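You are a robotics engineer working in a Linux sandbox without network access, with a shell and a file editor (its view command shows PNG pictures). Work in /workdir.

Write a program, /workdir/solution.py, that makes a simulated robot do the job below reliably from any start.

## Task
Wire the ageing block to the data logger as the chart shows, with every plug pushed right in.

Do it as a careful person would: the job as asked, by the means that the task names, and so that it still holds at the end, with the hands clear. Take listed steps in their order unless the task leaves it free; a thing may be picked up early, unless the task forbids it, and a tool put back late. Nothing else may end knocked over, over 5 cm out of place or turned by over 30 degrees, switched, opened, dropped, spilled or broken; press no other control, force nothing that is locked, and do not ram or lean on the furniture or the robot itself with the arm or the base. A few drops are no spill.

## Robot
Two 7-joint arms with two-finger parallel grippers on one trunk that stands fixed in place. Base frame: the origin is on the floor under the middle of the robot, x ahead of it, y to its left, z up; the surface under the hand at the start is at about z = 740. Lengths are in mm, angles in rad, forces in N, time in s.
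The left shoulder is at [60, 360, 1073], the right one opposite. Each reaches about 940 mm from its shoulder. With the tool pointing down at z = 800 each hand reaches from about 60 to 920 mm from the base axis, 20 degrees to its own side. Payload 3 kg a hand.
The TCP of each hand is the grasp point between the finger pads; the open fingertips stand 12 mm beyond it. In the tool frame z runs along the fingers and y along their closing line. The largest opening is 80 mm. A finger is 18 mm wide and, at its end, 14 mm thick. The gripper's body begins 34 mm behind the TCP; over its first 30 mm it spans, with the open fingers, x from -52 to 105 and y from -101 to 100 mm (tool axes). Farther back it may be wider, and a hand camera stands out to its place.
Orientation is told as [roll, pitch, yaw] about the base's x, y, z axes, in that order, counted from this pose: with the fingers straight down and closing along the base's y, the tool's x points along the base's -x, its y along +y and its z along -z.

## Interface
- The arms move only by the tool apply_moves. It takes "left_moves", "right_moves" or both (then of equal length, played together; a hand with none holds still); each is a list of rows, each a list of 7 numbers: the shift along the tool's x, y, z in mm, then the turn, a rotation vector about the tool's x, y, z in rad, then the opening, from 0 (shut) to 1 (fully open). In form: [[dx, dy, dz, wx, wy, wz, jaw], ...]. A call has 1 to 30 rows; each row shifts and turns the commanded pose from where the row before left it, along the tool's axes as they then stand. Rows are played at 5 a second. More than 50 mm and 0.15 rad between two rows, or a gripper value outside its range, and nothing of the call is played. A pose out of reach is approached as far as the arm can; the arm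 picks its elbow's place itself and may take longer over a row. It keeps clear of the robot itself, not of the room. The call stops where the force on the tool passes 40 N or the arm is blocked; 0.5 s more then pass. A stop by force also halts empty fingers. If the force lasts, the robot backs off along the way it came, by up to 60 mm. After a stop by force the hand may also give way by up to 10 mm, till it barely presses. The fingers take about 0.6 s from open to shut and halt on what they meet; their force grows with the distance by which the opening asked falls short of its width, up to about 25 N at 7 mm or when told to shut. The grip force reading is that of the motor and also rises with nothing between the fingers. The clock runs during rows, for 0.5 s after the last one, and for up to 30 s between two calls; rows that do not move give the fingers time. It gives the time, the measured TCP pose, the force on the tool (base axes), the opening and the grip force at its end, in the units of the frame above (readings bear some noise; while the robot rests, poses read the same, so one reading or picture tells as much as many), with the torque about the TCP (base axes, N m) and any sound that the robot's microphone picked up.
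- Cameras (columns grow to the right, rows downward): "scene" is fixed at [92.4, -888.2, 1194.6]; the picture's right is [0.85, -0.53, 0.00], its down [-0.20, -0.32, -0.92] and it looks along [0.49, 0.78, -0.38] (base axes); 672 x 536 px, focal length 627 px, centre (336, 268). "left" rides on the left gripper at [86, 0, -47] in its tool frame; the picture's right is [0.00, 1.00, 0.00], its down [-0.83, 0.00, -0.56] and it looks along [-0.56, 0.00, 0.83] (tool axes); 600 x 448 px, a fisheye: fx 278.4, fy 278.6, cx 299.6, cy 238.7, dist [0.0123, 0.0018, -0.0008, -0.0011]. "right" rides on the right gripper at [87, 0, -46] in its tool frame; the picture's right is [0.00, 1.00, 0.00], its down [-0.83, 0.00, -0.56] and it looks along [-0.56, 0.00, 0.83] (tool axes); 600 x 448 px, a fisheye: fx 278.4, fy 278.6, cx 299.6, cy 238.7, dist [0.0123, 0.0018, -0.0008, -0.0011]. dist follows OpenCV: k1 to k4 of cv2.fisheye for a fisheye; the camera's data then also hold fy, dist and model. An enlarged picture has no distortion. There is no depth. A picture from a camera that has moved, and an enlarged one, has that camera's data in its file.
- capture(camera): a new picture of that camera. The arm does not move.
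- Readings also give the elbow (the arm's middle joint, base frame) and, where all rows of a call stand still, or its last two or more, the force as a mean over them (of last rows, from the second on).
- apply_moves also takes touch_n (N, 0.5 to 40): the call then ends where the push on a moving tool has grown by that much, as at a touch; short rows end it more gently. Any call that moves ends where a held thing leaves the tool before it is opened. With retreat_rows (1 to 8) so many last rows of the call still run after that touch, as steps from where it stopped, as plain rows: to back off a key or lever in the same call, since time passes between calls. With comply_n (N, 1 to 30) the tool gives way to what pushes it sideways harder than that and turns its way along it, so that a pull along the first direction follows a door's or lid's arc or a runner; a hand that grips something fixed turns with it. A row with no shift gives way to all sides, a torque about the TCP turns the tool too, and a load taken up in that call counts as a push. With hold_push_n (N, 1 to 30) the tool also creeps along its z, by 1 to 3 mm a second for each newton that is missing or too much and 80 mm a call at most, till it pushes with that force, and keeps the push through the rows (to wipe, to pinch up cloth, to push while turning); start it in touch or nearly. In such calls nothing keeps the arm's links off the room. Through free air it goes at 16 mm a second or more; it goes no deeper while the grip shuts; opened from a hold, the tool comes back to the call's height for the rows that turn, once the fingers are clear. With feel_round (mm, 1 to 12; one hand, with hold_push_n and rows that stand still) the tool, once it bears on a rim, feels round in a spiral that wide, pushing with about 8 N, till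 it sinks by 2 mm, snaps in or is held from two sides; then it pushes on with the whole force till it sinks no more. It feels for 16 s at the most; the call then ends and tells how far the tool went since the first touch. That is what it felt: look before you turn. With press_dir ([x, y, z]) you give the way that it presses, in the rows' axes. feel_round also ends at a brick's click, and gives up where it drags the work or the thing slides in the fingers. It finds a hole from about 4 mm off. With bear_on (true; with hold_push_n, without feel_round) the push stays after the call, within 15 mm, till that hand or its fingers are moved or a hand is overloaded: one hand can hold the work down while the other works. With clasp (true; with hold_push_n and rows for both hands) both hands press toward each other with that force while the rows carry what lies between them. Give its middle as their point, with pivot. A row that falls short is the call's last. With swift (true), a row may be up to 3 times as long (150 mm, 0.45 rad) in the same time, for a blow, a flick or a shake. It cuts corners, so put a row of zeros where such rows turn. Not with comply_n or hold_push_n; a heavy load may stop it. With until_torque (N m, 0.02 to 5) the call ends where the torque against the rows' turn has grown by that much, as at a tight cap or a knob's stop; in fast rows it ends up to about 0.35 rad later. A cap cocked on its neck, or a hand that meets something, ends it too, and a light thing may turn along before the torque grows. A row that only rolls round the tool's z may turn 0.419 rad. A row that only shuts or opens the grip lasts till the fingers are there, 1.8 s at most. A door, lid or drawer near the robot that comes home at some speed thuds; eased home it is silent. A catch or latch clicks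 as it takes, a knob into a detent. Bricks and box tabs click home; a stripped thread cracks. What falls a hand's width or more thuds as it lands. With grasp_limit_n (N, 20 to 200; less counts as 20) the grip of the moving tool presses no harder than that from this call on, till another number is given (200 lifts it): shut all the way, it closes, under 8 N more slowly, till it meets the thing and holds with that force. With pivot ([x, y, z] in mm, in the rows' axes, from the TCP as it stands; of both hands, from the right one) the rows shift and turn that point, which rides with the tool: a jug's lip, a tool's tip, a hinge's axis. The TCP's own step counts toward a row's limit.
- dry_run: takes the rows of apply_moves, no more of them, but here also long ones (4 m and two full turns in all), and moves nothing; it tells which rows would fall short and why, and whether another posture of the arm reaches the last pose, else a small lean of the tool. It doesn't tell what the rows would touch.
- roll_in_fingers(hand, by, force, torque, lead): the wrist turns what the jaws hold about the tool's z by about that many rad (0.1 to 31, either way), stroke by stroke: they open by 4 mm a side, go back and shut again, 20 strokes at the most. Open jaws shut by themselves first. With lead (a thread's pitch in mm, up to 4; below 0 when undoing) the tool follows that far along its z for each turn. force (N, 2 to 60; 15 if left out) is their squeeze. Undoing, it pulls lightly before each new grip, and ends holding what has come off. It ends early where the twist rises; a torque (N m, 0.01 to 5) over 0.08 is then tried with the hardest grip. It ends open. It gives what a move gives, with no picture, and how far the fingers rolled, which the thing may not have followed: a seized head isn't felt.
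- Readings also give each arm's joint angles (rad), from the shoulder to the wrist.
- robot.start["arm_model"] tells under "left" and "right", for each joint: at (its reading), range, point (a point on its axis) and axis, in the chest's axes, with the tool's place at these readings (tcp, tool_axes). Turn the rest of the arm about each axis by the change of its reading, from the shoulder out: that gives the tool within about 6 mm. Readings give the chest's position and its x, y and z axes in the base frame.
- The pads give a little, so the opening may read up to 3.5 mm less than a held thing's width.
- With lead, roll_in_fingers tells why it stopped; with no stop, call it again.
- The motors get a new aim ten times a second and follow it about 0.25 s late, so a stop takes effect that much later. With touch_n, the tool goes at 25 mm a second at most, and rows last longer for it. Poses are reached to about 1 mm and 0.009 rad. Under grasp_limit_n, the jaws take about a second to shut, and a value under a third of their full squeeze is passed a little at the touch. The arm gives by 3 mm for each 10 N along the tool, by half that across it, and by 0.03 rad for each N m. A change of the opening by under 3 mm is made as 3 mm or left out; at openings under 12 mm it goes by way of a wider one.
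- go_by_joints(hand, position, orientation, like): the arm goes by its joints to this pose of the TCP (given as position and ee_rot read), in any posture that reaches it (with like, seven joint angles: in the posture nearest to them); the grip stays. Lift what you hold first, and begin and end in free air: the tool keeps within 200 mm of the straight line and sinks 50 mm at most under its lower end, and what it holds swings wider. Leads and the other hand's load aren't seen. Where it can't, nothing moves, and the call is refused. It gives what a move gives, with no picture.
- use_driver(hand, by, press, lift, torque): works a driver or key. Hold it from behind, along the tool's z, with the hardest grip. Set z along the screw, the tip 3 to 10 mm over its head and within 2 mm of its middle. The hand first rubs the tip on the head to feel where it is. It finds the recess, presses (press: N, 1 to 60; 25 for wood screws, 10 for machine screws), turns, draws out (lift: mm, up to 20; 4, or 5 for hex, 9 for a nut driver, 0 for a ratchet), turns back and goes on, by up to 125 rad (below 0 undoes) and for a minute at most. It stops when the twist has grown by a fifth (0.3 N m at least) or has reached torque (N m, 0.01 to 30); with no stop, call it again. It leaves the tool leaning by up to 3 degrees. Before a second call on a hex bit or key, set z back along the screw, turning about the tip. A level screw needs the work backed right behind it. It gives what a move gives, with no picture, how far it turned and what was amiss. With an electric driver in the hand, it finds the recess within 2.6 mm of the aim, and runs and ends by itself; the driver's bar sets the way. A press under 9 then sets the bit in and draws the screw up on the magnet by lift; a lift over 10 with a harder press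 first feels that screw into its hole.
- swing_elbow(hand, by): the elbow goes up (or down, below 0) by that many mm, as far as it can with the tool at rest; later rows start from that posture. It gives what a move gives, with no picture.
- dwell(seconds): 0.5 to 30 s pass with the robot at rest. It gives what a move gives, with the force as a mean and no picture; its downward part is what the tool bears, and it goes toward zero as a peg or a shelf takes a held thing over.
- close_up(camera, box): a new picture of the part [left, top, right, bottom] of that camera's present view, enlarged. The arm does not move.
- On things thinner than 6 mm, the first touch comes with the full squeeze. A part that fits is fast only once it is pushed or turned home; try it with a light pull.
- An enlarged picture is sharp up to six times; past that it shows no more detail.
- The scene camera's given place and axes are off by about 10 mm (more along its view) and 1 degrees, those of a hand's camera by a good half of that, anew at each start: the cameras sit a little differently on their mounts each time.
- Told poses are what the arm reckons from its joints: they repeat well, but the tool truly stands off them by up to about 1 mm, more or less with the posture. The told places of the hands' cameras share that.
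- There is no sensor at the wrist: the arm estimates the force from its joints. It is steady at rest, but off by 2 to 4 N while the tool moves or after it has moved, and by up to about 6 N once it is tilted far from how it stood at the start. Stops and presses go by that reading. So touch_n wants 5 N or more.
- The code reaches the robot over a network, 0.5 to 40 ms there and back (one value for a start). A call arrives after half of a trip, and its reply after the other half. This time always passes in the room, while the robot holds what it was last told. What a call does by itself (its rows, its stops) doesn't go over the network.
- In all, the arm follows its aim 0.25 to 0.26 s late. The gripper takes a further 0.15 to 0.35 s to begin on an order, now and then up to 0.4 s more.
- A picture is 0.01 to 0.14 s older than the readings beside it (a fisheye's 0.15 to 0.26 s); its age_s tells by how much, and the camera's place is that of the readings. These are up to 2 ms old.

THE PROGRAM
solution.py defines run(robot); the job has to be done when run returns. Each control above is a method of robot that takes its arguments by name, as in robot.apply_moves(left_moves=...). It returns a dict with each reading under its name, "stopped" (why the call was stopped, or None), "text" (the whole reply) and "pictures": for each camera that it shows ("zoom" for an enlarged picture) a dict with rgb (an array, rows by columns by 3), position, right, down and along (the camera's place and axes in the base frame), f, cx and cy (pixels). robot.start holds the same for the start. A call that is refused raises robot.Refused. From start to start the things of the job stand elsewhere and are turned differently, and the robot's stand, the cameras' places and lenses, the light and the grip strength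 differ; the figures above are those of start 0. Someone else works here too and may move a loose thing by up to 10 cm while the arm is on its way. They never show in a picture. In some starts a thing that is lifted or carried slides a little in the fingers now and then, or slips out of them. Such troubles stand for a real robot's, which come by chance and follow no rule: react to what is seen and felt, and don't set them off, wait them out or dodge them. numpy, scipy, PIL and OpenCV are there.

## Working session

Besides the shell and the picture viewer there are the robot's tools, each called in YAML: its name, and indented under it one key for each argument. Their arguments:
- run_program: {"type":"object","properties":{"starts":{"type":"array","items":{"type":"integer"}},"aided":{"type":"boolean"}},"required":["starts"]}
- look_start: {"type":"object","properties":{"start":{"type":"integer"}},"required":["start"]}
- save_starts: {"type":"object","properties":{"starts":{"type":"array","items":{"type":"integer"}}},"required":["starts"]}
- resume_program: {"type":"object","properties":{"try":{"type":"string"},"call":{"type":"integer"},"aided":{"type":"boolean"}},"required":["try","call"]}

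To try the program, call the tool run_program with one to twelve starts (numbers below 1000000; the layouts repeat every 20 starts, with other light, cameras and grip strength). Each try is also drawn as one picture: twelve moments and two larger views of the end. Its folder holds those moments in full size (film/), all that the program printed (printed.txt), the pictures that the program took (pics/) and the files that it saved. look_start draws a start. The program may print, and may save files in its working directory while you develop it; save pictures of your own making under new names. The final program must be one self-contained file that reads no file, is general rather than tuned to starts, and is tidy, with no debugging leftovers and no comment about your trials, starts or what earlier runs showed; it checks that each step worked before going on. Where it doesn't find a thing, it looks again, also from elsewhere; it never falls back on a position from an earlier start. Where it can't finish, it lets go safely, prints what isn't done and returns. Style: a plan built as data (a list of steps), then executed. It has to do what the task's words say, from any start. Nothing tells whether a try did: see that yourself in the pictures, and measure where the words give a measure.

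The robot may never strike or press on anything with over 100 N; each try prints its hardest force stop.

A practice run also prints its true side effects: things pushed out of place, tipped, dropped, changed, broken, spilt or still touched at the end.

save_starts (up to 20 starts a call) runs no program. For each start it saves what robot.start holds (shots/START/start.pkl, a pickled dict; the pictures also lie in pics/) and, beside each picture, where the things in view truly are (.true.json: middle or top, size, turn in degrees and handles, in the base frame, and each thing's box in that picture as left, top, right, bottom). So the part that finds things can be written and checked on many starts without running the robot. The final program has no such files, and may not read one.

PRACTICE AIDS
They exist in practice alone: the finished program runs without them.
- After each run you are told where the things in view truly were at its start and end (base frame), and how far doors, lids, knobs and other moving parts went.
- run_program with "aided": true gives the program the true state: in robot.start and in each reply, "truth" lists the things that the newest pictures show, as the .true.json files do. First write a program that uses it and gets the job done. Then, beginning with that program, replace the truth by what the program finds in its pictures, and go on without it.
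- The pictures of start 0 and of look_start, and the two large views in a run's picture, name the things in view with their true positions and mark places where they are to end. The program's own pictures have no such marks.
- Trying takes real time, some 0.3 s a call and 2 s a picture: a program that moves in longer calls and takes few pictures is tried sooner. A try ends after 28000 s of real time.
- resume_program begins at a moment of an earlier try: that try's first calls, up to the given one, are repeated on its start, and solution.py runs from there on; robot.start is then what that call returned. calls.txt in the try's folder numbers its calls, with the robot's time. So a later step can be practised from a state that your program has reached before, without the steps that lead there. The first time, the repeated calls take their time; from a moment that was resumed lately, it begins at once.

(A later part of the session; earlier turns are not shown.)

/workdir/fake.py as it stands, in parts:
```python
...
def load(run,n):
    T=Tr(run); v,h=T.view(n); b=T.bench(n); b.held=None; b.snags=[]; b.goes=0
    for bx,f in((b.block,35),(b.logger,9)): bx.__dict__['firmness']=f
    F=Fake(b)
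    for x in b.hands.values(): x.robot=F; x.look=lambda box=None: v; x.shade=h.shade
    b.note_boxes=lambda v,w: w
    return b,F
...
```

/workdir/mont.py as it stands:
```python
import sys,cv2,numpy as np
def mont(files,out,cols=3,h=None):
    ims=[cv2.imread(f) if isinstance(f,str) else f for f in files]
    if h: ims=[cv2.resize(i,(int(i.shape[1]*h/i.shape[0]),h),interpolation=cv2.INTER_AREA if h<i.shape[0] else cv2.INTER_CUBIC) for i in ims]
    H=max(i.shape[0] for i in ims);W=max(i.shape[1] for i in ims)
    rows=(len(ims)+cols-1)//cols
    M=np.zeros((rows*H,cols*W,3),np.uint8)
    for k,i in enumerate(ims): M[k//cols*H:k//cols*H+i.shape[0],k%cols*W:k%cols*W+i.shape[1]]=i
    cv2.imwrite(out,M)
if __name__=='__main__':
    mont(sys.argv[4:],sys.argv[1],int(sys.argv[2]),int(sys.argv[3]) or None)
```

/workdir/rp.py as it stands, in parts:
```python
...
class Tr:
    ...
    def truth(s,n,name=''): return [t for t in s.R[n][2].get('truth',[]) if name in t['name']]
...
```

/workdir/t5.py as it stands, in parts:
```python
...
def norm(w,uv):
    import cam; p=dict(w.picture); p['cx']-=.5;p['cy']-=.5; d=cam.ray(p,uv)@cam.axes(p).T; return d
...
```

run_program:
  starts: [227,224,231,220,221,225,226,228,232,233,236,239]

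```text
start 227: the program ran to its end; ended at 777 s after 447 calls; force stops 1, the hardest at 40 N; side effects: none; picture: runs/058_start227/film.png
truly, at the start (base frame, mm): red lead middle [594.0, -300.0, 742.0]; red plug middle [726.0, -249.0, 746.0], turned -79.0 degrees; red plug middle [735.0, -298.0, 746.0], turned -79.0 degrees; yellow lead middle [452.0, 292.0, 740.0]; yellow plug middle [590.0, 322.0, 746.0], turned -88.0 degrees; yellow plug middle [591.0, 272.0, 746.0], turned -88.0 degrees; green lead middle [612.0, 82.0, 742.0]; green plug middle [551.0, -46.0, 746.0], turned 145.0 degrees; green plug middle [510.0, -17.0, 746.0], turned 144.0 degrees; blue lead middle [666.0, 309.0, 748.0]; blue plug middle [797.0, 357.0, 746.0], turned -80.0 degrees; blue plug middle [806.0, 307.0, 746.0], turned -80.0 degrees; black lead middle [728.0, -462.0, 742.0]; black plug middle [828.0, -361.0, 746.0], turned -55.0 degrees; black plug middle [857.0, -402.0, 746.0], turned -55.0 degrees; data logger middle [733.0, -93.0, 790.0], turned -96.0 degrees
truly, at the end (base frame, mm): red lead middle [570.0, 98.0, 767.0]; red plug middle [656.0, 235.0, 785.0], turned -90.0 degrees; red plug middle [658.0, -46.0, 785.0], turned -94.0 degrees; yellow lead middle [562.0, 56.0, 774.0]; yellow plug middle [661.0, -7.0, 785.0], turned -94.0 degrees; yellow plug middle [655.0, 194.0, 785.0], turned -88.0 degrees; green lead middle [616.0, 54.0, 758.0]; green plug middle [653.0, -127.0, 785.0], turned -94.0 degrees; green plug middle [656.0, 155.0, 785.0], turned -91.0 degrees; blue lead middle [559.0, -20.0, 770.0]; blue plug middle [655.0, 115.0, 785.0], turned -91.0 degrees; blue plug middle [650.0, -166.0, 785.0], turned -94.0 degrees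; black lead middle [534.0, -12.0, 766.0]; black plug middle [655.0, -86.0, 785.0], turned -94.0 degrees; black plug middle [655.0, 76.0, 785.0], turned -91.0 degrees
chart: A-red-2 B-yellow-1 C-green-4 D-blue-5 E-black-3
connect yellow B: the fingers shut to 23 mm, not as on the yellow plug that was seen
a cord hangs on a finger of the right hand
a cord hangs on a finger of the right hand
a cord hangs on a finger of the right hand
a cord hangs on a finger of the right hand
done: every plug snapped in and is seen in its socket

start 224: the program ran to its end; ended at 725 s after 381 calls; force stops 0; side effects: none; picture: runs/058_start224/film.png
truly, at the start (base frame, mm): red lead middle [654.0, -289.0, 742.0]; red plug middle [798.0, -296.0, 746.0], turned -110.0 degrees; red plug middle [781.0, -343.0, 746.0], turned -110.0 degrees; yellow lead middle [601.0, 388.0, 742.0]; yellow plug middle [731.0, 442.0, 746.0], turned -78.0 degrees; yellow plug middle [742.0, 393.0, 746.0], turned -78.0 degrees; green lead middle [567.0, -2.0, 742.0]; green plug middle [555.0, -146.0, 746.0], turned 155.0 degrees; green plug middle [510.0, -125.0, 746.0], turned 155.0 degrees; blue lead middle [457.0, 242.0, 742.0]; blue plug middle [576.0, 318.0, 746.0], turned -67.0 degrees; blue plug middle [595.0, 272.0, 746.0], turned -67.0 degrees; black lead middle [523.0, -399.0, 742.0]; black plug middle [663.0, -413.0, 746.0], turned -106.0 degrees; black plug middle [650.0, -461.0, 746.0], turned -106.0 degrees; ageing block middle [657.0, 105.0, 800.0], turned -80.0 degrees
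truly, at the end (base frame, mm): red lead middle [503.0, 28.0, 763.0]; red plug middle [571.0, 171.0, 785.0], turned -80.0 degrees; red plug middle [602.0, -97.0, 785.0], turned -87.0 degrees; yellow lead middle [477.0, 28.0, 763.0]; yellow plug middle [600.0, -58.0, 785.0], turned -87.0 degrees; yellow plug middle [578.0, 131.0, 785.0], turned -80.0 degrees; green lead middle [479.0, -58.0, 755.0]; green plug middle [585.0, 92.0, 785.0], turned -80.0 degrees; green plug middle [605.0, -177.0, 785.0], turned -87.0 degrees; blue lead middle [511.0, -92.0, 764.0]; blue plug middle [591.0, 53.0, 785.0], turned -80.0 degrees; blue plug middle [607.0, -217.0, 785.0], turned -88.0 degrees; black lead middle [482.0, -78.0, 762.0]; black plug middle [603.0, -137.0, 785.0], turned -88.0 degrees; black plug middle [598.0, 14.0, 785.0], turned -81.0 degrees
chart: A-red-2 B-yellow-1 C-green-4 D-blue-5 E-black-3
done: every plug snapped in and is seen in its socket

start 231: the program ran to its end; ended at 999 s after 552 calls; force stops 1, the hardest at 40 N; side effects: none; picture: runs/058_start231/film.png
truly, at the start (base frame, mm): red lead middle [533.0, -304.0, 742.0]; red plug middle [664.0, -251.0, 746.0], turned -78.0 degrees; red plug middle [675.0, -300.0, 746.0], turned -78.0 degrees; yellow lead middle [763.0, 317.0, 743.0]; yellow plug middle [906.0, 301.0, 746.0], turned -102.0 degrees; yellow plug middle [886.0, 255.0, 746.0], turned -104.0 degrees; green lead middle [625.0, -10.0, 742.0]; green plug middle [670.0, -144.0, 746.0], turned -172.0 degrees; green plug middle [620.0, -151.0, 746.0], turned -172.0 degrees; blue lead middle [626.0, 270.0, 742.0]; blue plug middle [761.0, 315.0, 746.0], turned -84.0 degrees; blue plug middle [766.0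, 264.0, 746.0], turned -83.0 degrees; black lead middle [731.0, -522.0, 742.0]; black plug middle [833.0, -424.0, 746.0], turned -56.0 degrees; black plug middle [860.0, -465.0, 746.0], turned -56.0 degrees; ageing block middle [770.0, 96.0, 800.0], turned -92.0 degrees
truly, at the end (base frame, mm): red lead middle [644.0, 12.0, 768.0]; red plug middle [782.0, -129.0, 785.0], turned -86.0 degrees; red plug middle [699.0, 178.0, 785.0], turned -91.0 degrees; yellow lead middle [646.0, 8.0, 768.0]; yellow plug middle [698.0, 138.0, 785.0], turned 89.0 degrees; yellow plug middle [779.0, -89.0, 785.0], turned 94.0 degrees; green lead middle [664.0, -65.0, 761.0]; green plug middle [786.0, -208.0, 785.0], turned -88.0 degrees; green plug middle [697.0, 98.0, 785.0], turned -91.0 degrees; blue lead middle [674.0, -108.0, 759.0]; blue plug middle [696.0, 58.0, 785.0], turned -92.0 degrees; blue plug middle [788.0, -249.0, 785.0], turned -87.0 degrees; black lead middle [635.0, -102.0, 763.0]; black plug middle [784.0, -169.0, 785.0], turned -87.0 degrees; black plug middle [695.0, 18.0, 785.0], turned -92.0 degrees
chart: A-red-2 B-yellow-1 C-green-4 D-blue-5 E-black-3
connect yellow 1: the yellow plug did not go into socket 1
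done: every plug snapped in and is seen in its socket

start 220: the program ran to its end; ended at 694 s after 424 calls; force stops 0; side effects: none; picture: runs/058_start220/film.png
truly, at the start (base frame, mm): red lead middle [504.0, -344.0, 742.0]; red plug middle [645.0, -335.0, 746.0], turned -97.0 degrees; red plug middle [639.0, -384.0, 746.0], turned -97.0 degrees; yellow lead middle [457.0, 398.0, 742.0]; yellow plug middle [597.0, 382.0, 746.0], turned -107.0 degrees; yellow plug middle [583.0, 334.0, 746.0], turned -107.0 degrees; green lead middle [561.0, -12.0, 742.0]; green plug middle [545.0, -156.0, 746.0], turned 151.0 degrees; green plug middle [502.0, -131.0, 746.0], turned 151.0 degrees; blue lead middle [442.0, 282.0, 742.0]; blue plug middle [581.0, 261.0, 746.0], turned -109.0 degrees; blue plug middle [565.0, 214.0, 746.0], turned -109.0 degrees; black lead middle [530.0, -558.0, 742.0]; black plug middle [638.0, -467.0, 746.0], turned -60.0 degrees; black plug middle [663.0, -510.0, 746.0], turned -60.0 degrees; ageing block middle [654.0, 49.0, 800.0], turned -89.0 degrees
truly, at the end (base frame, mm): red lead middle [497.0, -8.0, 765.0]; red plug middle [579.0, 127.0, 785.0], turned -89.0 degrees; red plug middle [595.0, -146.0, 785.0], turned -88.0 degrees; yellow lead middle [474.0, -14.0, 763.0]; yellow plug middle [593.0, -107.0, 785.0], turned -87.0 degrees; yellow plug middle [580.0, 87.0, 785.0], turned -89.0 degrees; green lead middle [529.0, -53.0, 758.0]; green plug middle [599.0, -227.0, 785.0], turned -87.0 degrees; green plug middle [581.0, 47.0, 785.0], turned -88.0 degrees; blue lead middle [497.0, -133.0, 764.0]; blue plug middle [601.0, -267.0, 785.0], turned -87.0 degrees; blue plug middle [582.0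, 7.0, 785.0], turned -89.0 degrees; black lead middle [469.0, -120.0, 763.0]; black plug middle [597.0, -187.0, 785.0], turned -87.0 degrees; black plug middle [583.0, -32.0, 785.0], turned -89.0 degrees
chart: A-red-2 B-yellow-1 C-green-4 D-blue-5 E-black-3
done: every plug snapped in and is seen in its socket

start 221: the program ran to its end; ended at 755 s after 431 calls; force stops 0; side effects: none; picture: runs/058_start221/film.png
truly, at the start (base frame, mm): red lead middle [716.0, -345.0, 742.0]; red plug middle [854.0, -314.0, 746.0], turned -88.0 degrees; red plug middle [856.0, -364.0, 746.0], turned -88.0 degrees; yellow lead middle [587.0, 423.0, 742.0]; yellow plug middle [725.0, 393.0, 746.0], turned -112.0 degrees; yellow plug middle [706.0, 347.0, 746.0], turned -112.0 degrees; green lead middle [595.0, -128.0, 742.0]; green plug middle [583.0, -269.0, 746.0], turned 165.0 degrees; green plug middle [534.0, -256.0, 746.0], turned 165.0 degrees; blue lead middle [695.0, 302.0, 742.0]; blue plug middle [834.0, 274.0, 746.0], turned -111.0 degrees; blue plug middle [815.0, 228.0, 746.0], turned -112.0 degrees; black lead middle [620.0, -513.0, 742.0]; black plug middle [754.0, -466.0, 746.0], turned -81.0 degrees; black plug middle [762.0, -515.0, 746.0], turned -81.0 degrees; ageing block middle [807.0, 50.0, 800.0], turned -89.0 degrees
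truly, at the end (base frame, mm): red lead middle [624.0, -27.0, 774.0]; red plug middle [732.0, 129.0, 785.0], turned 91.0 degrees; red plug middle [678.0, -177.0, 785.0], turned -89.0 degrees; yellow lead middle [602.0, -12.0, 765.0]; yellow plug middle [677.0, -138.0, 785.0], turned -88.0 degrees; yellow plug middle [733.0, 89.0, 785.0], turned -89.0 degrees; green lead middle [627.0, -98.0, 766.0]; green plug middle [681.0, -257.0, 785.0], turned -88.0 degrees; green plug middle [734.0, 49.0, 785.0], turned -89.0 degrees; blue lead middle [624.0, -140.0, 770.0]; blue plug middle [734.0, 9.0, 785.0], turned -89.0 degrees; blue plug middle [682.0, -297.0, 785.0], turned -88.0 degrees; black lead middle [597.0, -106.0, 767.0]; black plug middle [679.0, -217.0, 785.0], turned -88.0 degrees; black plug middle [735.0, -31.0, 785.0], turned -89.0 degrees
chart: A-red-2 B-yellow-1 C-green-4 D-blue-5 E-black-3
connect red A: the red lead lies where the hands get at neither plug nor cord
connect red A: the red lead lies where the hands get at neither plug nor cord
connect red A: the red lead lies where the hands get at neither plug nor cord
done: every plug snapped in and is seen in its socket

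start 225: the program ran to its end; ended at 705 s after 378 calls; force stops 0; side effects: none; picture: runs/058_start225/film.png
truly, at the start (base frame, mm): red lead middle [621.0, -279.0, 742.0]; red plug middle [762.0, -275.0, 746.0], turned -98.0 degrees; red plug middle [755.0, -324.0, 746.0], turned -98.0 degrees; yellow lead middle [482.0, 355.0, 744.0]; yellow plug middle [583.0, 451.0, 746.0], turned -55.0 degrees; yellow plug middle [613.0, 411.0, 746.0], turned -55.0 degrees; green lead middle [554.0, -36.0, 742.0]; green plug middle [492.0, -163.0, 746.0], turned 144.0 degrees; green plug middle [452.0, -133.0, 746.0], turned 144.0 degrees; blue lead middle [441.0, 358.0, 743.0]; blue plug middle [573.0, 312.0, 747.0], turned -119.0 degrees; blue plug middle [552.0, 270.0, 746.0], turned -121.0 degrees; black lead middle [486.0, -324.0, 742.0]; black plug middle [627.0, -321.0, 746.0], turned -99.0 degrees; black plug middle [619.0, -371.0, 746.0], turned -99.0 degrees; ageing block middle [693.0, 152.0, 800.0], turned -93.0 degrees
truly, at the end (base frame, mm): red lead middle [562.0, 94.0, 778.0]; red plug middle [625.0, 235.0, 785.0], turned 87.0 degrees; red plug middle [606.0, -51.0, 785.0], turned -93.0 degrees; yellow lead middle [504.0, 99.0, 763.0]; yellow plug middle [607.0, -11.0, 785.0], turned -92.0 degrees; yellow plug middle [623.0, 194.0, 785.0], turned -92.0 degrees; green lead middle [548.0, 35.0, 761.0]; green plug middle [602.0, -131.0, 785.0], turned -92.0 degrees; green plug middle [621.0, 154.0, 785.0], turned -92.0 degrees; blue lead middle [520.0, -21.0, 763.0]; blue plug middle [599.0, -170.0, 785.0], turned -95.0 degrees; blue plug middle [620.0, 115.0, 785.0], turned -93.0 degrees; black lead middle [492.0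, -3.0, 765.0]; black plug middle [604.0, -91.0, 785.0], turned -93.0 degrees; black plug middle [618.0, 75.0, 785.0], turned -92.0 degrees
chart: A-red-2 B-yellow-1 C-green-4 D-blue-5 E-black-3
done: every plug snapped in and is seen in its socket

start 226: the program ran to its end; ended at 947 s after 509 calls; force stops 4, the hardest at 40 N; side effects: none; picture: runs/058_start226/film.png
truly, at the start (base frame, mm): red lead middle [548.0, -290.0, 742.0]; red plug middle [682.0, -245.0, 746.0], turned -82.0 degrees; red plug middle [689.0, -295.0, 746.0], turned -82.0 degrees; yellow lead middle [523.0, 515.0, 742.0]; yellow plug middle [662.0, 493.0, 746.0], turned -110.0 degrees; yellow plug middle [646.0, 445.0, 746.0], turned -110.0 degrees; green lead middle [605.0, 32.0, 742.0]; green plug middle [555.0, -100.0, 746.0], turned 149.0 degrees; green plug middle [512.0, -75.0, 746.0], turned 149.0 degrees; blue lead middle [604.0, 355.0, 742.0]; blue plug middle [745.0, 345.0, 746.0], turned -104.0 degrees; blue plug middle [733.0, 297.0, 746.0], turned -104.0 degrees; black lead middle [697.0, -363.0, 742.0]; black plug middle [789.0, -256.0, 746.0], turned -51.0 degrees; black plug middle [821.0, -295.0, 746.0], turned -51.0 degrees; data logger middle [783.0, -95.0, 790.0], turned -86.0 degrees
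truly, at the end (base frame, mm): red lead middle [589.0, 50.0, 769.0]; red plug middle [721.0, -83.0, 785.0], turned -79.0 degrees; red plug middle [648.0, 219.0, 785.0], turned -84.0 degrees; yellow lead middle [574.0, 38.0, 771.0]; yellow plug middle [714.0, -43.0, 785.0], turned -79.0 degrees; yellow plug middle [652.0, 180.0, 785.0], turned -84.0 degrees; green lead middle [618.0, -27.0, 763.0]; green plug middle [735.0, -161.0, 785.0], turned -80.0 degrees; green plug middle [656.0, 140.0, 785.0], turned -83.0 degrees; blue lead middle [622.0, -60.0, 774.0]; blue plug middle [661.0, 100.0, 785.0], turned -84.0 degrees; blue plug middle [742.0, -200.0, 785.0], turned -80.0 degrees; black lead middle [607.0, -25.0, 778.0]; black plug middle [665.0, 60.0, 785.0], turned -84.0 degrees; black plug middle [728.0, -122.0, 785.0], turned -80.0 degrees
chart: A-red-2 B-yellow-1 C-green-4 D-blue-5 E-black-3
connect blue 5: the right arm stopped: stopped in row 4 (left hand): the force on the tool passed its limit at 40 N (the readings are from after the stop); the commanded pose is now the measured one
done: every plug snapped in and is seen in its socket

start 228: the program ran to its end; ended at 1513 s after 819 calls; force stops 1, the hardest at 40 N; side effects: none; picture: runs/058_start228/film.png
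truly, at the start (base frame, mm): red lead middle [638.0, -279.0, 744.0]; red plug middle [778.0, -246.0, 746.0], turned -91.0 degrees; red plug middle [775.0, -297.0, 746.0], turned -87.0 degrees; yellow lead middle [610.0, 454.0, 742.0]; yellow plug middle [750.0, 463.0, 746.0], turned -96.0 degrees; yellow plug middle [745.0, 414.0, 746.0], turned -96.0 degrees; green lead middle [581.0, 149.0, 742.0]; green plug middle [606.0, 6.0, 746.0], turned -177.0 degrees; green plug middle [557.0, 16.0, 746.0], turned -179.0 degrees; blue lead middle [537.0, 227.0, 743.0]; blue plug middle [672.0, 260.0, 746.0], turned -95.0 degrees; blue plug middle [679.0, 204.0, 747.0], turned -82.0 degrees; black lead middle [565.0, -283.0, 744.0]; black plug middle [698.0, -328.0, 747.0], turned -119.0 degrees; black plug middle [676.0, -369.0, 746.0], turned -120.0 degrees; ageing block middle [808.0, 150.0, 800.0], turned -77.0 degrees
truly, at the end (base frame, mm): red lead middle [643.0, 52.0, 764.0]; red plug middle [720.0, -99.0, 785.0], turned -85.0 degrees; red plug middle [719.0, 211.0, 785.0], turned 104.0 degrees; yellow lead middle [618.0, 51.0, 761.0]; yellow plug middle [716.0, -60.0, 785.0], turned -83.0 degrees; yellow plug middle [728.0, 172.0, 785.0], turned -76.0 degrees; green lead middle [624.0, -26.0, 757.0]; green plug middle [737.0, 133.0, 785.0], turned -77.0 degrees; green plug middle [728.0, -179.0, 785.0], turned -84.0 degrees; blue lead middle [662.0, -63.0, 770.0]; blue plug middle [733.0, -219.0, 785.0], turned -86.0 degrees; blue plug middle [746.0, 95.0, 785.0], turned -77.0 degrees; black lead middle [651.0, -21.0, 780.0]; black plug middle [755.0, 56.0, 785.0], turned -77.0 degrees; black plug middle [725.0, -139.0, 785.0], turned 95.0 degrees
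chart: A-red-2 B-yellow-1 C-green-4 D-blue-5 E-black-3
connect red A: the red plug does not lie square in the left hand
connect black 3: the black plug is no longer where it was seen
connect black 3: the fingers shut to 24 mm, not as on the black plug that was seen
connect black 3: the fingers shut to 24 mm, not as on the black plug that was seen
connect black E: the fingers shut to 21 mm, not as on the black plug that was seen
connect black E: the fingers shut to 24 mm, not as on the black plug that was seen
connect black 3: the fingers shut to 24 mm, not as on the black plug that was seen
connect black 3: the fingers shut to 24 mm, not as on the black plug that was seen
connect black 3: the fingers shut to 24 mm, not as on the black plug that was seen
connect black 3: the fingers shut to 24 mm, not as on the black plug that was seen
done: every plug snapped in and is seen in its socket

start 232: the program ran to its end; ended at 876 s after 481 calls; force stops 1, the hardest at 44 N; side effects: none; picture: runs/058_start232/film.png
truly, at the start (base frame, mm): red lead middle [413.0, -392.0, 742.0]; red plug middle [521.0, -301.0, 746.0], turned -60.0 degrees; red plug middle [546.0, -345.0, 746.0], turned -60.0 degrees; yellow lead middle [587.0, 338.0, 742.0]; yellow plug middle [727.0, 348.0, 746.0], turned -96.0 degrees; yellow plug middle [722.0, 299.0, 746.0], turned -96.0 degrees; green lead middle [420.0, -48.0, 742.0]; green plug middle [468.0, -181.0, 746.0], turned -170.0 degrees; green plug middle [419.0, -190.0, 746.0], turned -170.0 degrees; blue lead middle [361.0, 188.0, 741.0]; blue plug middle [499.0, 215.0, 746.0], turned -89.0 degrees; blue plug middle [500.0, 165.0, 746.0], turned -89.0 degrees; black lead middle [603.0, -401.0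, 742.0]; black plug middle [742.0, -376.0, 746.0], turned -90.0 degrees; black plug middle [742.0, -426.0, 746.0], turned -90.0 degrees; ageing block middle [621.0, 57.0, 800.0], turned -84.0 degrees
truly, at the end (base frame, mm): red lead middle [466.0, -35.0, 770.0]; red plug middle [571.0, -183.0, 785.0], turned -88.0 degrees; red plug middle [542.0, 130.0, 785.0], turned -85.0 degrees; yellow lead middle [448.0, -36.0, 768.0]; yellow plug middle [569.0, -143.0, 785.0], turned -88.0 degrees; yellow plug middle [546.0, 89.0, 785.0], turned -84.0 degrees; green lead middle [460.0, -107.0, 760.0]; green plug middle [549.0, 49.0, 785.0], turned -84.0 degrees; green plug middle [574.0, -263.0, 785.0], turned -88.0 degrees; blue lead middle [499.0, -151.0, 767.0]; blue plug middle [575.0, -302.0, 785.0], turned -88.0 degrees; blue plug middle [553.0, 10.0, 785.0], turned -85.0 degrees; black lead middle [490.0, -151.0, 761.0]; black plug middle [557.0, -30.0, 785.0], turned -84.0 degrees; black plug middle [572.0, -223.0, 785.0], turned -88.0 degrees; data logger middle [645.0, -220.0, 790.0], turned -88.0 degrees
chart: A-red-2 B-yellow-1 C-green-4 D-blue-5 E-black-3
connect black 3: the black plug is no longer where it was seen
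done: every plug snapped in and is seen in its socket

start 233: the program ran to its end; ended at 584 s after 331 calls; force stops 1, the hardest at 40 N; side effects: none; picture: runs/058_start233/film.png
truly, at the start (base frame, mm): red lead middle [487.0, -306.0, 742.0]; red plug middle [629.0, -305.0, 746.0], turned -100.0 degrees; red plug middle [620.0, -354.0, 746.0], turned -100.0 degrees; yellow lead middle [521.0, 243.0, 742.0]; yellow plug middle [652.0, 295.0, 746.0], turned -79.0 degrees; yellow plug middle [662.0, 246.0, 746.0], turned -79.0 degrees; green lead middle [562.0, -112.0, 742.0]; green plug middle [555.0, -253.0, 746.0], turned 167.0 degrees; green plug middle [506.0, -242.0, 746.0], turned 167.0 degrees; blue lead middle [689.0, 139.0, 742.0]; blue plug middle [823.0, 185.0, 746.0], turned -81.0 degrees; blue plug middle [830.0, 135.0, 746.0], turned -81.0 degrees; black lead middle [497.0, -457.0, 742.0]; black plug middle [637.0, -474.0, 746.0], turned -107.0 degrees; black plug middle [622.0, -522.0, 746.0], turned -107.0 degrees; ageing block middle [780.0, -10.0, 800.0], turned -92.0 degrees
truly, at the end (base frame, mm): red lead middle [607.0, -60.0, 763.0]; red plug middle [699.0, -200.0, 785.0], turned -95.0 degrees; red plug middle [710.0, 72.0, 785.0], turned -92.0 degrees; yellow lead middle [591.0, -59.0, 764.0]; yellow plug middle [702.0, -161.0, 785.0], turned -94.0 degrees; yellow plug middle [709.0, 32.0, 785.0], turned -91.0 degrees; green lead middle [583.0, -137.0, 757.0]; green plug middle [707.0, -8.0, 785.0], turned -92.0 degrees; green plug middle [693.0, -280.0, 785.0], turned -93.0 degrees; blue lead middle [603.0, -176.0, 766.0]; blue plug middle [690.0, -320.0, 785.0], turned -95.0 degrees;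 blue plug middle [706.0, -48.0, 785.0], turned -92.0 degrees; black lead middle [578.0, -160.0, 764.0]; black plug middle [696.0, -240.0, 785.0], turned -94.0 degrees; black plug middle [705.0, -88.0, 785.0], turned -92.0 degrees
chart: A-red-2 B-yellow-1 C-green-4 D-blue-5 E-black-3
done: every plug snapped in and is seen in its socket

start 236: the program ran to its end; ended at 772 s after 429 calls; force stops 1, the hardest at 40 N; side effects: none; picture: runs/058_start236/film.png
truly, at the start (base frame, mm): red lead middle [334.0, -247.0, 742.0]; red plug middle [467.0, -199.0, 746.0], turned -81.0 degrees; red plug middle [475.0, -249.0, 746.0], turned -81.0 degrees; yellow lead middle [512.0, 455.0, 742.0]; yellow plug middle [653.0, 458.0, 746.0], turned -99.0 degrees; yellow plug middle [645.0, 408.0, 746.0], turned -99.0 degrees; green lead middle [417.0, 178.0, 742.0]; green plug middle [431.0, 37.0, 746.0], turned 175.0 degrees; green plug middle [381.0, 41.0, 746.0], turned 175.0 degrees; blue lead middle [567.0, 317.0, 742.0]; blue plug middle [701.0, 359.0, 746.0], turned -83.0 degrees; blue plug middle [708.0, 310.0, 746.0], turned -83.0 degrees; black lead middle [428.0, -330.0, 742.0]; black plug middle [566.0, -361.0, 746.0], turned -113.0 degrees; black plug middle [546.0, -407.0, 746.0], turned -113.0 degrees; ageing block middle [602.0, 143.0, 800.0], turned -85.0 degrees
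truly, at the end (base frame, mm): red lead middle [432.0, 79.0, 762.0]; red plug middle [535.0, -52.0, 785.0], turned -93.0 degrees; red plug middle [523.0, 216.0, 785.0], turned -85.0 degrees; yellow lead middle [416.0, 79.0, 763.0]; yellow plug middle [537.0, -12.0, 785.0], turned -92.0 degrees; yellow plug middle [526.0, 176.0, 785.0], turned -85.0 degrees; green lead middle [412.0, 0.0, 757.0]; green plug middle [530.0, 136.0, 785.0], turned -85.0 degrees; green plug middle [531.0, -132.0, 785.0], turned -92.0 degrees; blue lead middle [434.0, -37.0, 764.0]; blue plug middle [530.0, -172.0, 785.0], turned -93.0 degrees; blue plug middle [533.0, 97.0, 785.0], turned -85.0 degrees; black lead middle [413.0, -25.0, 762.0]; black plug middle [533.0, -92.0, 785.0], turned -93.0 degrees; black plug middle [536.0, 57.0, 785.0], turned -85.0 degrees
chart: A-red-2 B-yellow-1 C-green-4 D-blue-5 E-black-3
done: every plug snapped in and is seen in its socket

start 239: the program ran to its end; ended at 1197 s after 641 calls; force stops 2, the hardest at 40 N; side effects: none; picture: runs/058_start239/film.png
truly, at the start (base frame, mm): red lead middle [422.0, -350.0, 743.0]; red plug middle [563.0, -361.0, 746.0], turned -105.0 degrees; red plug middle [550.0, -410.0, 746.0], turned -105.0 degrees; yellow lead middle [372.0, 400.0, 742.0]; yellow plug middle [505.0, 353.0, 746.0], turned -120.0 degrees; yellow plug middle [481.0, 310.0, 746.0], turned -120.0 degrees; green lead middle [422.0, -141.0, 742.0]; green plug middle [464.0, -275.0, 746.0], turned -173.0 degrees; green plug middle [415.0, -282.0, 746.0], turned -173.0 degrees; blue lead middle [459.0, 250.0, 742.0]; blue plug middle [599.0, 269.0, 746.0], turned -93.0 degrees; blue plug middle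 [597.0, 219.0, 746.0], turned -93.0 degrees; black lead middle [548.0, -351.0, 742.0]; black plug middle [690.0, -351.0, 746.0], turned -100.0 degrees; black plug middle [681.0, -400.0, 746.0], turned -100.0 degrees; data logger middle [645.0, -190.0, 790.0], turned -90.0 degrees
truly, at the end (base frame, mm): red lead middle [515.0, 6.0, 774.0]; red plug middle [624.0, 134.0, 785.0], turned 81.0 degrees; red plug middle [585.0, -145.0, 785.0], turned -94.0 degrees; yellow lead middle [500.0, 14.0, 765.0]; yellow plug middle [588.0, -106.0, 785.0], turned -93.0 degrees; yellow plug middle [617.0, 95.0, 785.0], turned -99.0 degrees; green lead middle [482.0, -69.0, 759.0]; green plug middle [611.0, 55.0, 785.0], turned -99.0 degrees; green plug middle [581.0, -225.0, 785.0], turned -94.0 degrees; blue lead middle [516.0, -109.0, 770.0]; blue plug middle [578.0, -265.0, 785.0], turned -93.0 degrees; blue plug middle [604.0, 16.0, 785.0], turned -98.0 degrees; black lead middle [491.0, -51.0, 769.0]; black plug middle [583.0, -186.0, 785.0], turned -93.0 degrees; black plug middle [597.0, -23.0, 785.0], turned 81.0 degrees
chart: A-red-2 B-yellow-1 C-green-4 D-blue-5 E-black-3
connect black 3: the right arm stopped: stopped in row 6 (right hand): the held thing left the tool; the commanded pose is now the measured one
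connect black 3: the fingers shut to 24 mm, not as on the black plug that was seen
connect red A: the fingers met something above the red plug
connect red A: the right hand did not get hold of the red plug in the other one
connect red A: the fingers shut to 25 mm, not as on the red plug that was seen
connect red A: the fingers shut to 24 mm, not as on the red plug that was seen
done: every plug snapped in and is seen in its socket
```

```bash
cd /workdir; ls runs/058_start227; ls shots | head -30; ls shots/7; ls shots/7/pics; cat shots/7/pics/000_scene.true.json | head -40; ls data | head -30
```

```text
calls.txt
film
film.png
pics
printed.txt
solution.py
0
1
10
11
12
13
14
15
16
17
18
19
2
3
4
5
6
7
8
9
pics
start.pkl
000_left.json
000_left.png
000_left.true.json
000_right.json
000_right.png
000_right.true.json
000_scene.json
000_scene.png
000_scene.true.json
{"time_s": 0.0, "things": [{"name": "red lead", "centre": [594.0, -300.0, 742.0], "corners": [[710.0, -303.0, 746.0], [700.0, -254.0, 746.0], [496.0, -305.0, 742.0], [507.0, -338.0, 742.0]], "top_z": 746.0, "box": [373, 352, 467, 442]}, {"name": "red plug", "centre": [726.0, -249.0, 746.0], "size": [22.0, 13.0, 56.0], "yaw": -79.0, "tilt": 90, "foot_top_z": [740.0, 753.0], "box": [436, 335, 458, 355]}, {"name": "red plug", "centre": [735.0, -298.0, 746.0], "size": [22.0, 13.0, 56.0], "yaw": -79.0, "tilt": 90, "foot_top_z": [740.0, 753.0], "box": [462, 346, 484, 367]}, {"name": "yellow lead", "centre": [452.0, 292.0, 740.0], "corners": [[565.0, 271.0, 746.0], [564.0, 321.0, 746.0], [357.0, 306.0, 733.0], [362.0, 271.0, 734.0]], "top_z": 746.0, "box": [113, 255, 213, 303]}, {"name": "yellow plug", "centre": [590.0, 322.0, 746.0], "size": [22.0, 13.0, 56.0], "yaw": -88.0, "tilt": 90, "foot_top_z": [740.0, 753.0], "box":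 [200, 246, 223, 258]}, {"name": "yellow plug", "centre": [591.0, 272.0, 746.0], "size": [22.0, 13.0, 56.0], "yaw": -88.0, "tilt": 90, "foot_top_z": [740.0, 753.0], "box": [211, 254, 235, 266]}, {"name": "green lead", "centre": [612.0, 82.0, 742.0], "corners": [[682.0, 150.0, 742.0], [653.0, 168.0, 742.0], [525.0, 5.0, 746.0], [566.0, -24.0, 746.0]], "top_z": 746.0, "box": [266, 266, 297, 322]}, {"name": "green plug", "centre": [551.0, -46.0, 746.0], "size": [22.0, 13.0, 56.0], "yaw": 145.0, "tilt": 90, "foot_top_z": [740.0, 753.0], "box": [289, 321, 302, 341]}, {"name": "green plug", "centre": [510.0, -17.0, 746.0], "size": [22.0, 13.0, 56.0], "yaw": 144.0, "tilt": 90, "foot_top_z": [740.0, 753.0], "box": [261, 322, 274, 343]}, {"name": "blue lead", "centre": [666.0, 309.0, 748.0], "corners": [[780.0, 303.0, 746.0], [772.0, 352.0, 746.0], [581.0, 324.0, 757.0], [587.0, 270.0, 758.0]], "top_z": 759.0, "box": [206, 232, 256, 257]}, {"name": "blue plug", "centre": [797.0, 357.0, 746.0], "size": [22.0, 13.0, 56.0], "yaw": -80.0, "tilt": 90, "foot_top_z": [740.0, 753.0]}, {"name": "blue plug", "centre": [806.0, 307.0, 746.0], "size": [22.0, 13.0, 56.0], "yaw": -80.0, "tilt": 90, "foot_top_z": [740.0, 753.0]}, {"name": "black lead", "centre": [728.0, -462.0, 742.0], "corners": [[835.0, -417.0, 746.0], [806.0, -376.0, 746.0], [640.0, -498.0, 742.0], [657.0, -528.0, 742.0]], "top_z": 746.0, "box": [537, 361, 586, 469]}, {"name": "black plug", "centre": [828.0, -361.0, 746.0], "size": [22.0, 13.0, 56.0], "yaw": -55.0, "tilt": 90, "foot_top_z": [740.0, 753.0], "box": [530, 340, 545, 363]}, {"name": "black plug", "centre": [857.0, -402.0, 746.0], "size": [22.0, 13.0, 56.0], "yaw": -55.0, "tilt": 90, "foot_top_z": [740.0, 753.0], "box": [560, 345, 577, 367]}, {"name": "ageing block",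 "centre": [729.0, 155.0, 800.0], "size": [210.0, 120.0, 120.0], "yaw": -91.0, "tilt": 0, "foot_top_z": [740.0, 860.0], "box": [253, 195, 357, 287]}]}0
1
10
11
12
13
14
15
16
17
18
19
2
3
4
5
6
7
8
9
```

View /workdir/runs/058_start227/film.png

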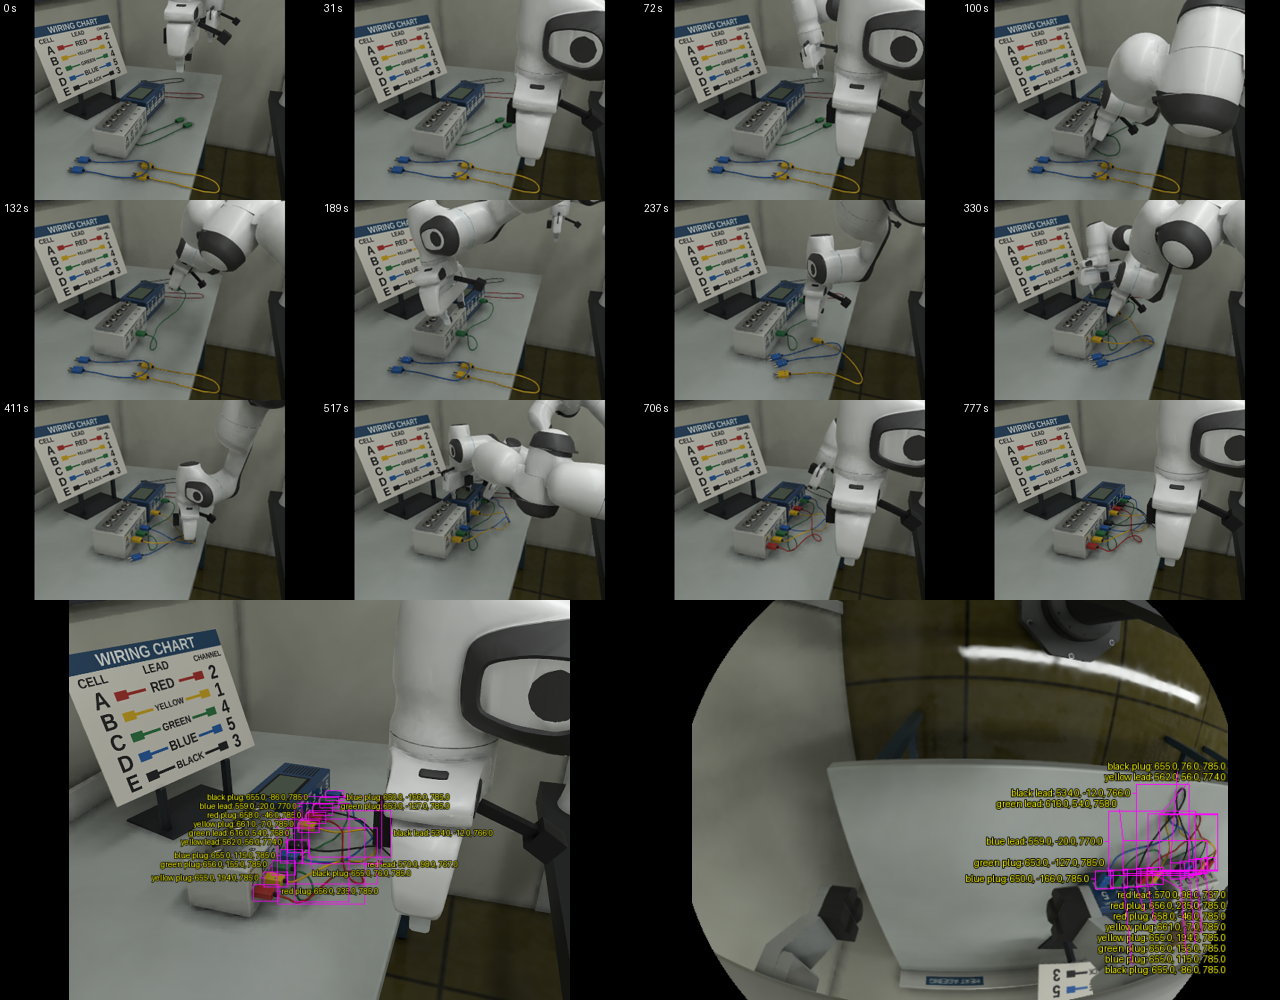

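```bash
cd /workdir; cat > chk.py <<'EOF'
import json,re,sys,glob,numpy as np
def boxes(layout):
    out={}
    def walk(o):
        if isinstance(o,dict):
            if o.get('name') in('data logger','ageing block') and 'yaw' in o: out.setdefault(o['name'],(np.array(o['centre'][:2]),o['yaw']))
            for v in o.values(): walk(v)
        elif isinstance(o,list):
            for v in o: walk(v)
    for f in glob.glob(f'shots/{layout}/pics/*.true.json')+glob.glob(f'data/{layout}/truth.json'): walk(json.load(open(f)))
    return out
WANT={'ageing block':['red','yellow','green','blue','black'],'data logger':['yellow','red','black','green','blue']}
for line in open(sys.argv[1]):
    if not line.strip(): continue
    start,rest=line.split(':',1); start=int(start)
    P=[(c,np.array([float(x),float(y)]),float(z)) for c,x,y,z in re.findall(r'(\w+) (-?\d+) (-?\d+) (\d+)',rest)]
    P.sort(key=lambda p:-p[1][1]); B=boxes(start%20); s=f'{start}: '
    for name,ps in(('ageing block',P[:5]),('data logger',P[5:])):
        ok=[p[0] for p in ps]==WANT[name] and all(p[2]==785 for p in ps)
        X=np.array([p[1] for p in ps]); m=X.mean(0); u=np.linalg.svd(X-m)[2][0]; u*=np.sign(u[1]); n=np.array([u[1],-u[0]])
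        c=m+73*n; yaw=np.degrees(np.arctan2(n[1],n[0]))-90
        res=np.abs((X-m)@n).max()
        if name in B: s+=f'{name[:6]} order {ok} off-line {res:.1f} moved {np.linalg.norm(c-B[name][0]):.0f} {np.round(c-B[name][0])} turned {yaw-B[name][1]:.0f} | '
        else: s+=f'{name} order {ok} {res:.1f} no start | '
    print(s)
EOF
cat > e058.txt <<'EOF'
227: red 656 235 785, red 658 -46 785, yellow 661 -7 785, yellow 655 194 785, green 653 -127 785, green 656 155 785, blue 655 115 785, blue 650 -166 785, black 655 -86 785, black 655 76 785
224: red 571 171 785, red 602 -97 785, yellow 600 -58 785, yellow 578 131 785, green 585 92 785, green 605 -177 785, blue 591 53 785, blue 607 -217 785, black 603 -137 785, black 598 14 785
231: red 782 -129 785, red 699 178 785, yellow 698 138 785, yellow 779 -89 785, green 786 -208 785, green 697 98 785, blue 696 58 785, blue 788 -249 785, black 784 -169 785, black 695 18 785
220: red 579 127 785, red 595 -146 785, yellow 593 -107 785, yellow 580 87 785, green 599 -227 785, green 581 47 785, blue 601 -267 785, blue 582 7 785, black 597 -187 785, black 583 -32 785
221: red 732 129 785, red 678 -177 785, yellow 677 -138 785, yellow 733 89 785, green 681 -257 785, green 734 49 785, blue 734 9 785, blue 682 -297 785, black 679 -217 785, black 735 -31 785
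225: red 625 235 785, red 606 -51 785, yellow 607 -11 785, yellow 623 194 785, green 602 -131 785, green 621 154 785, blue 599 -170 785, blue 620 115 785, black 604 -91 785, black 618 75 785
226: red 721 -83 785, red 648 219 785, yellow 714 -43 785, yellow 652 180 785, green 735 -161 785, green 656 140 785, blue 661 100 785, blue 742 -200 785, black 665 60 785, black 728 -122 785
228: red 720 -99 785, red 719 211 785, yellow 716 -60 785, yellow 728 172 785, green 737 133 785, green 728 -179 785, blue 733 -219 785, blue 746 95 785, black 755 56 785, black 725 -139 785
232: red 571 -183 785, red 542 130 785, yellow 569 -143 785, yellow 546 89 785, green 549 49 785, green 574 -263 785, blue 575 -302 785, blue 553 10 785, black 557 -30 785, black 572 -223 785
233: red 699 -200 785, red 710 72 785, yellow 702 -161 785, yellow 709 32 785, green 707 -8 785, green 693 -280 785, blue 690 -320 785, blue 706 -48 785, black 696 -240 785, black 705 -88 785
236: red 535 -52 785, red 523 216 785, yellow 537 -12 785, yellow 526 176 785, green 530 136 785, green 531 -132 785, blue 530 -172 785, blue 533 97 785, black 533 -92 785, black 536 57 785
239: red 624 134 785, red 585 -145 785, yellow 588 -106 785, yellow 617 95 785, green 611 55 785, green 581 -225 785, blue 578 -265 785, blue 604 16 785, black 583 -186 785, black 597 -23 785
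EOF
python chk.py e058.txt
```

```text
227: ageing order True off-line 0.6 moved 1 [-1. -0.] turned 1 | data l order True off-line 0.4 moved 5 [-5.  2.] turned 2 | 
224: ageing order True off-line 0.4 moved 1 [-0. -1.] turned -0 | data l order True off-line 0.4 moved 13 [-12.   5.] turned 7 | 
231: ageing order True off-line 0.0 moved 0 [-0.  0.] turned 1 | data l order True off-line 0.4 moved 37 [ 30. -23.] turned 5 | 
220: ageing order True off-line 0.0 moved 0 [-0.  0.] turned 0 | data l order True off-line 0.0 moved 32 [-31.   7.] turned 14 | 
221: ageing order True off-line 0.4 moved 0 [-0.  0.] turned 0 | data l order True off-line 0.4 moved 26 [  6. -25.] turned 5 | 
225: ageing order True off-line 0.4 moved 1 [ 1. -1.] turned 1 | data l order True off-line 0.6 moved 7 [ 7. -1.] turned 2 | 
226: ageing order True off-line 0.4 moved 0 [-0. -0.] turned 0 | data l order True off-line 0.1 moved 22 [ 17. -14.] turned 6 | 
228: ageing order True off-line 0.1 moved 0 [ 0. -0.] turned 0 | data l order True off-line 0.6 moved 32 [ 10. -31.] turned 4 | 
232: ageing order True off-line 0.5 moved 1 [1. 0.] turned -1 | data l order True off-line 0.3 moved 33 [-19. -27.] turned 5 | 
233: ageing order True off-line 0.4 moved 1 [0. 1.] turned 0 | data l order True off-line 0.0 moved 12 [12.  0.] turned -0 | 
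236: ageing order True off-line 0.4 moved 1 [ 0. -1.] turned -0 | data l order True off-line 0.4 moved 24 [24. -1.] turned 0 | 
239: ageing order True off-line 0.5 moved 6 [ 6. -1.] turned -3 | data l order True off-line 0.4 moved 11 [11.  0.] turned -3 | 
```

```bash
cd /workdir; head -5 runs/058_start226/calls.txt | cut -c1-300; for s in 227 224 231 220 221 225 226 228 232 233 236 239; do echo "== $s"; grep -n -i -E "limit|thud|left the tool|pop|blocked" runs/058_start$s/calls.txt | cut -c1-220; done; cat pm.py
```

```text
1 2.7 s apply_moves
2 7.7 s go_by_joints
3 9.6 s apply_moves
4 9.7 s capture
5 12.4 s apply_moves
== 227
== 224
== 231
== 220
== 221
== 225
== 226
== 228
== 232
== 233
== 236
== 239
"""pm.py run from to [step]: montage of a run's pictures"""
from mont import mont
import glob,cv2,os,sys
run,lo,hi=sys.argv[1],int(sys.argv[2]),int(sys.argv[3]); step=int(sys.argv[4]) if len(sys.argv)>4 else 1
num=lambda f:int(os.path.basename(f).split('_')[0])
fs=sorted(glob.glob(f'runs/{run}/pics/*.png'),key=num)
ims=[]
for f in [f for f in fs if lo<=num(f)<=hi][::step]:
    i=cv2.imread(f); cv2.putText(i,os.path.basename(f)[:-4],(5,25),0,.8,(0,255,255),2); ims.append(i)
print(len(ims))
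mont(ims[:20],'v/m.png',4 if len(ims)<=12 else 5,330 if len(ims)<=12 else 270)
```

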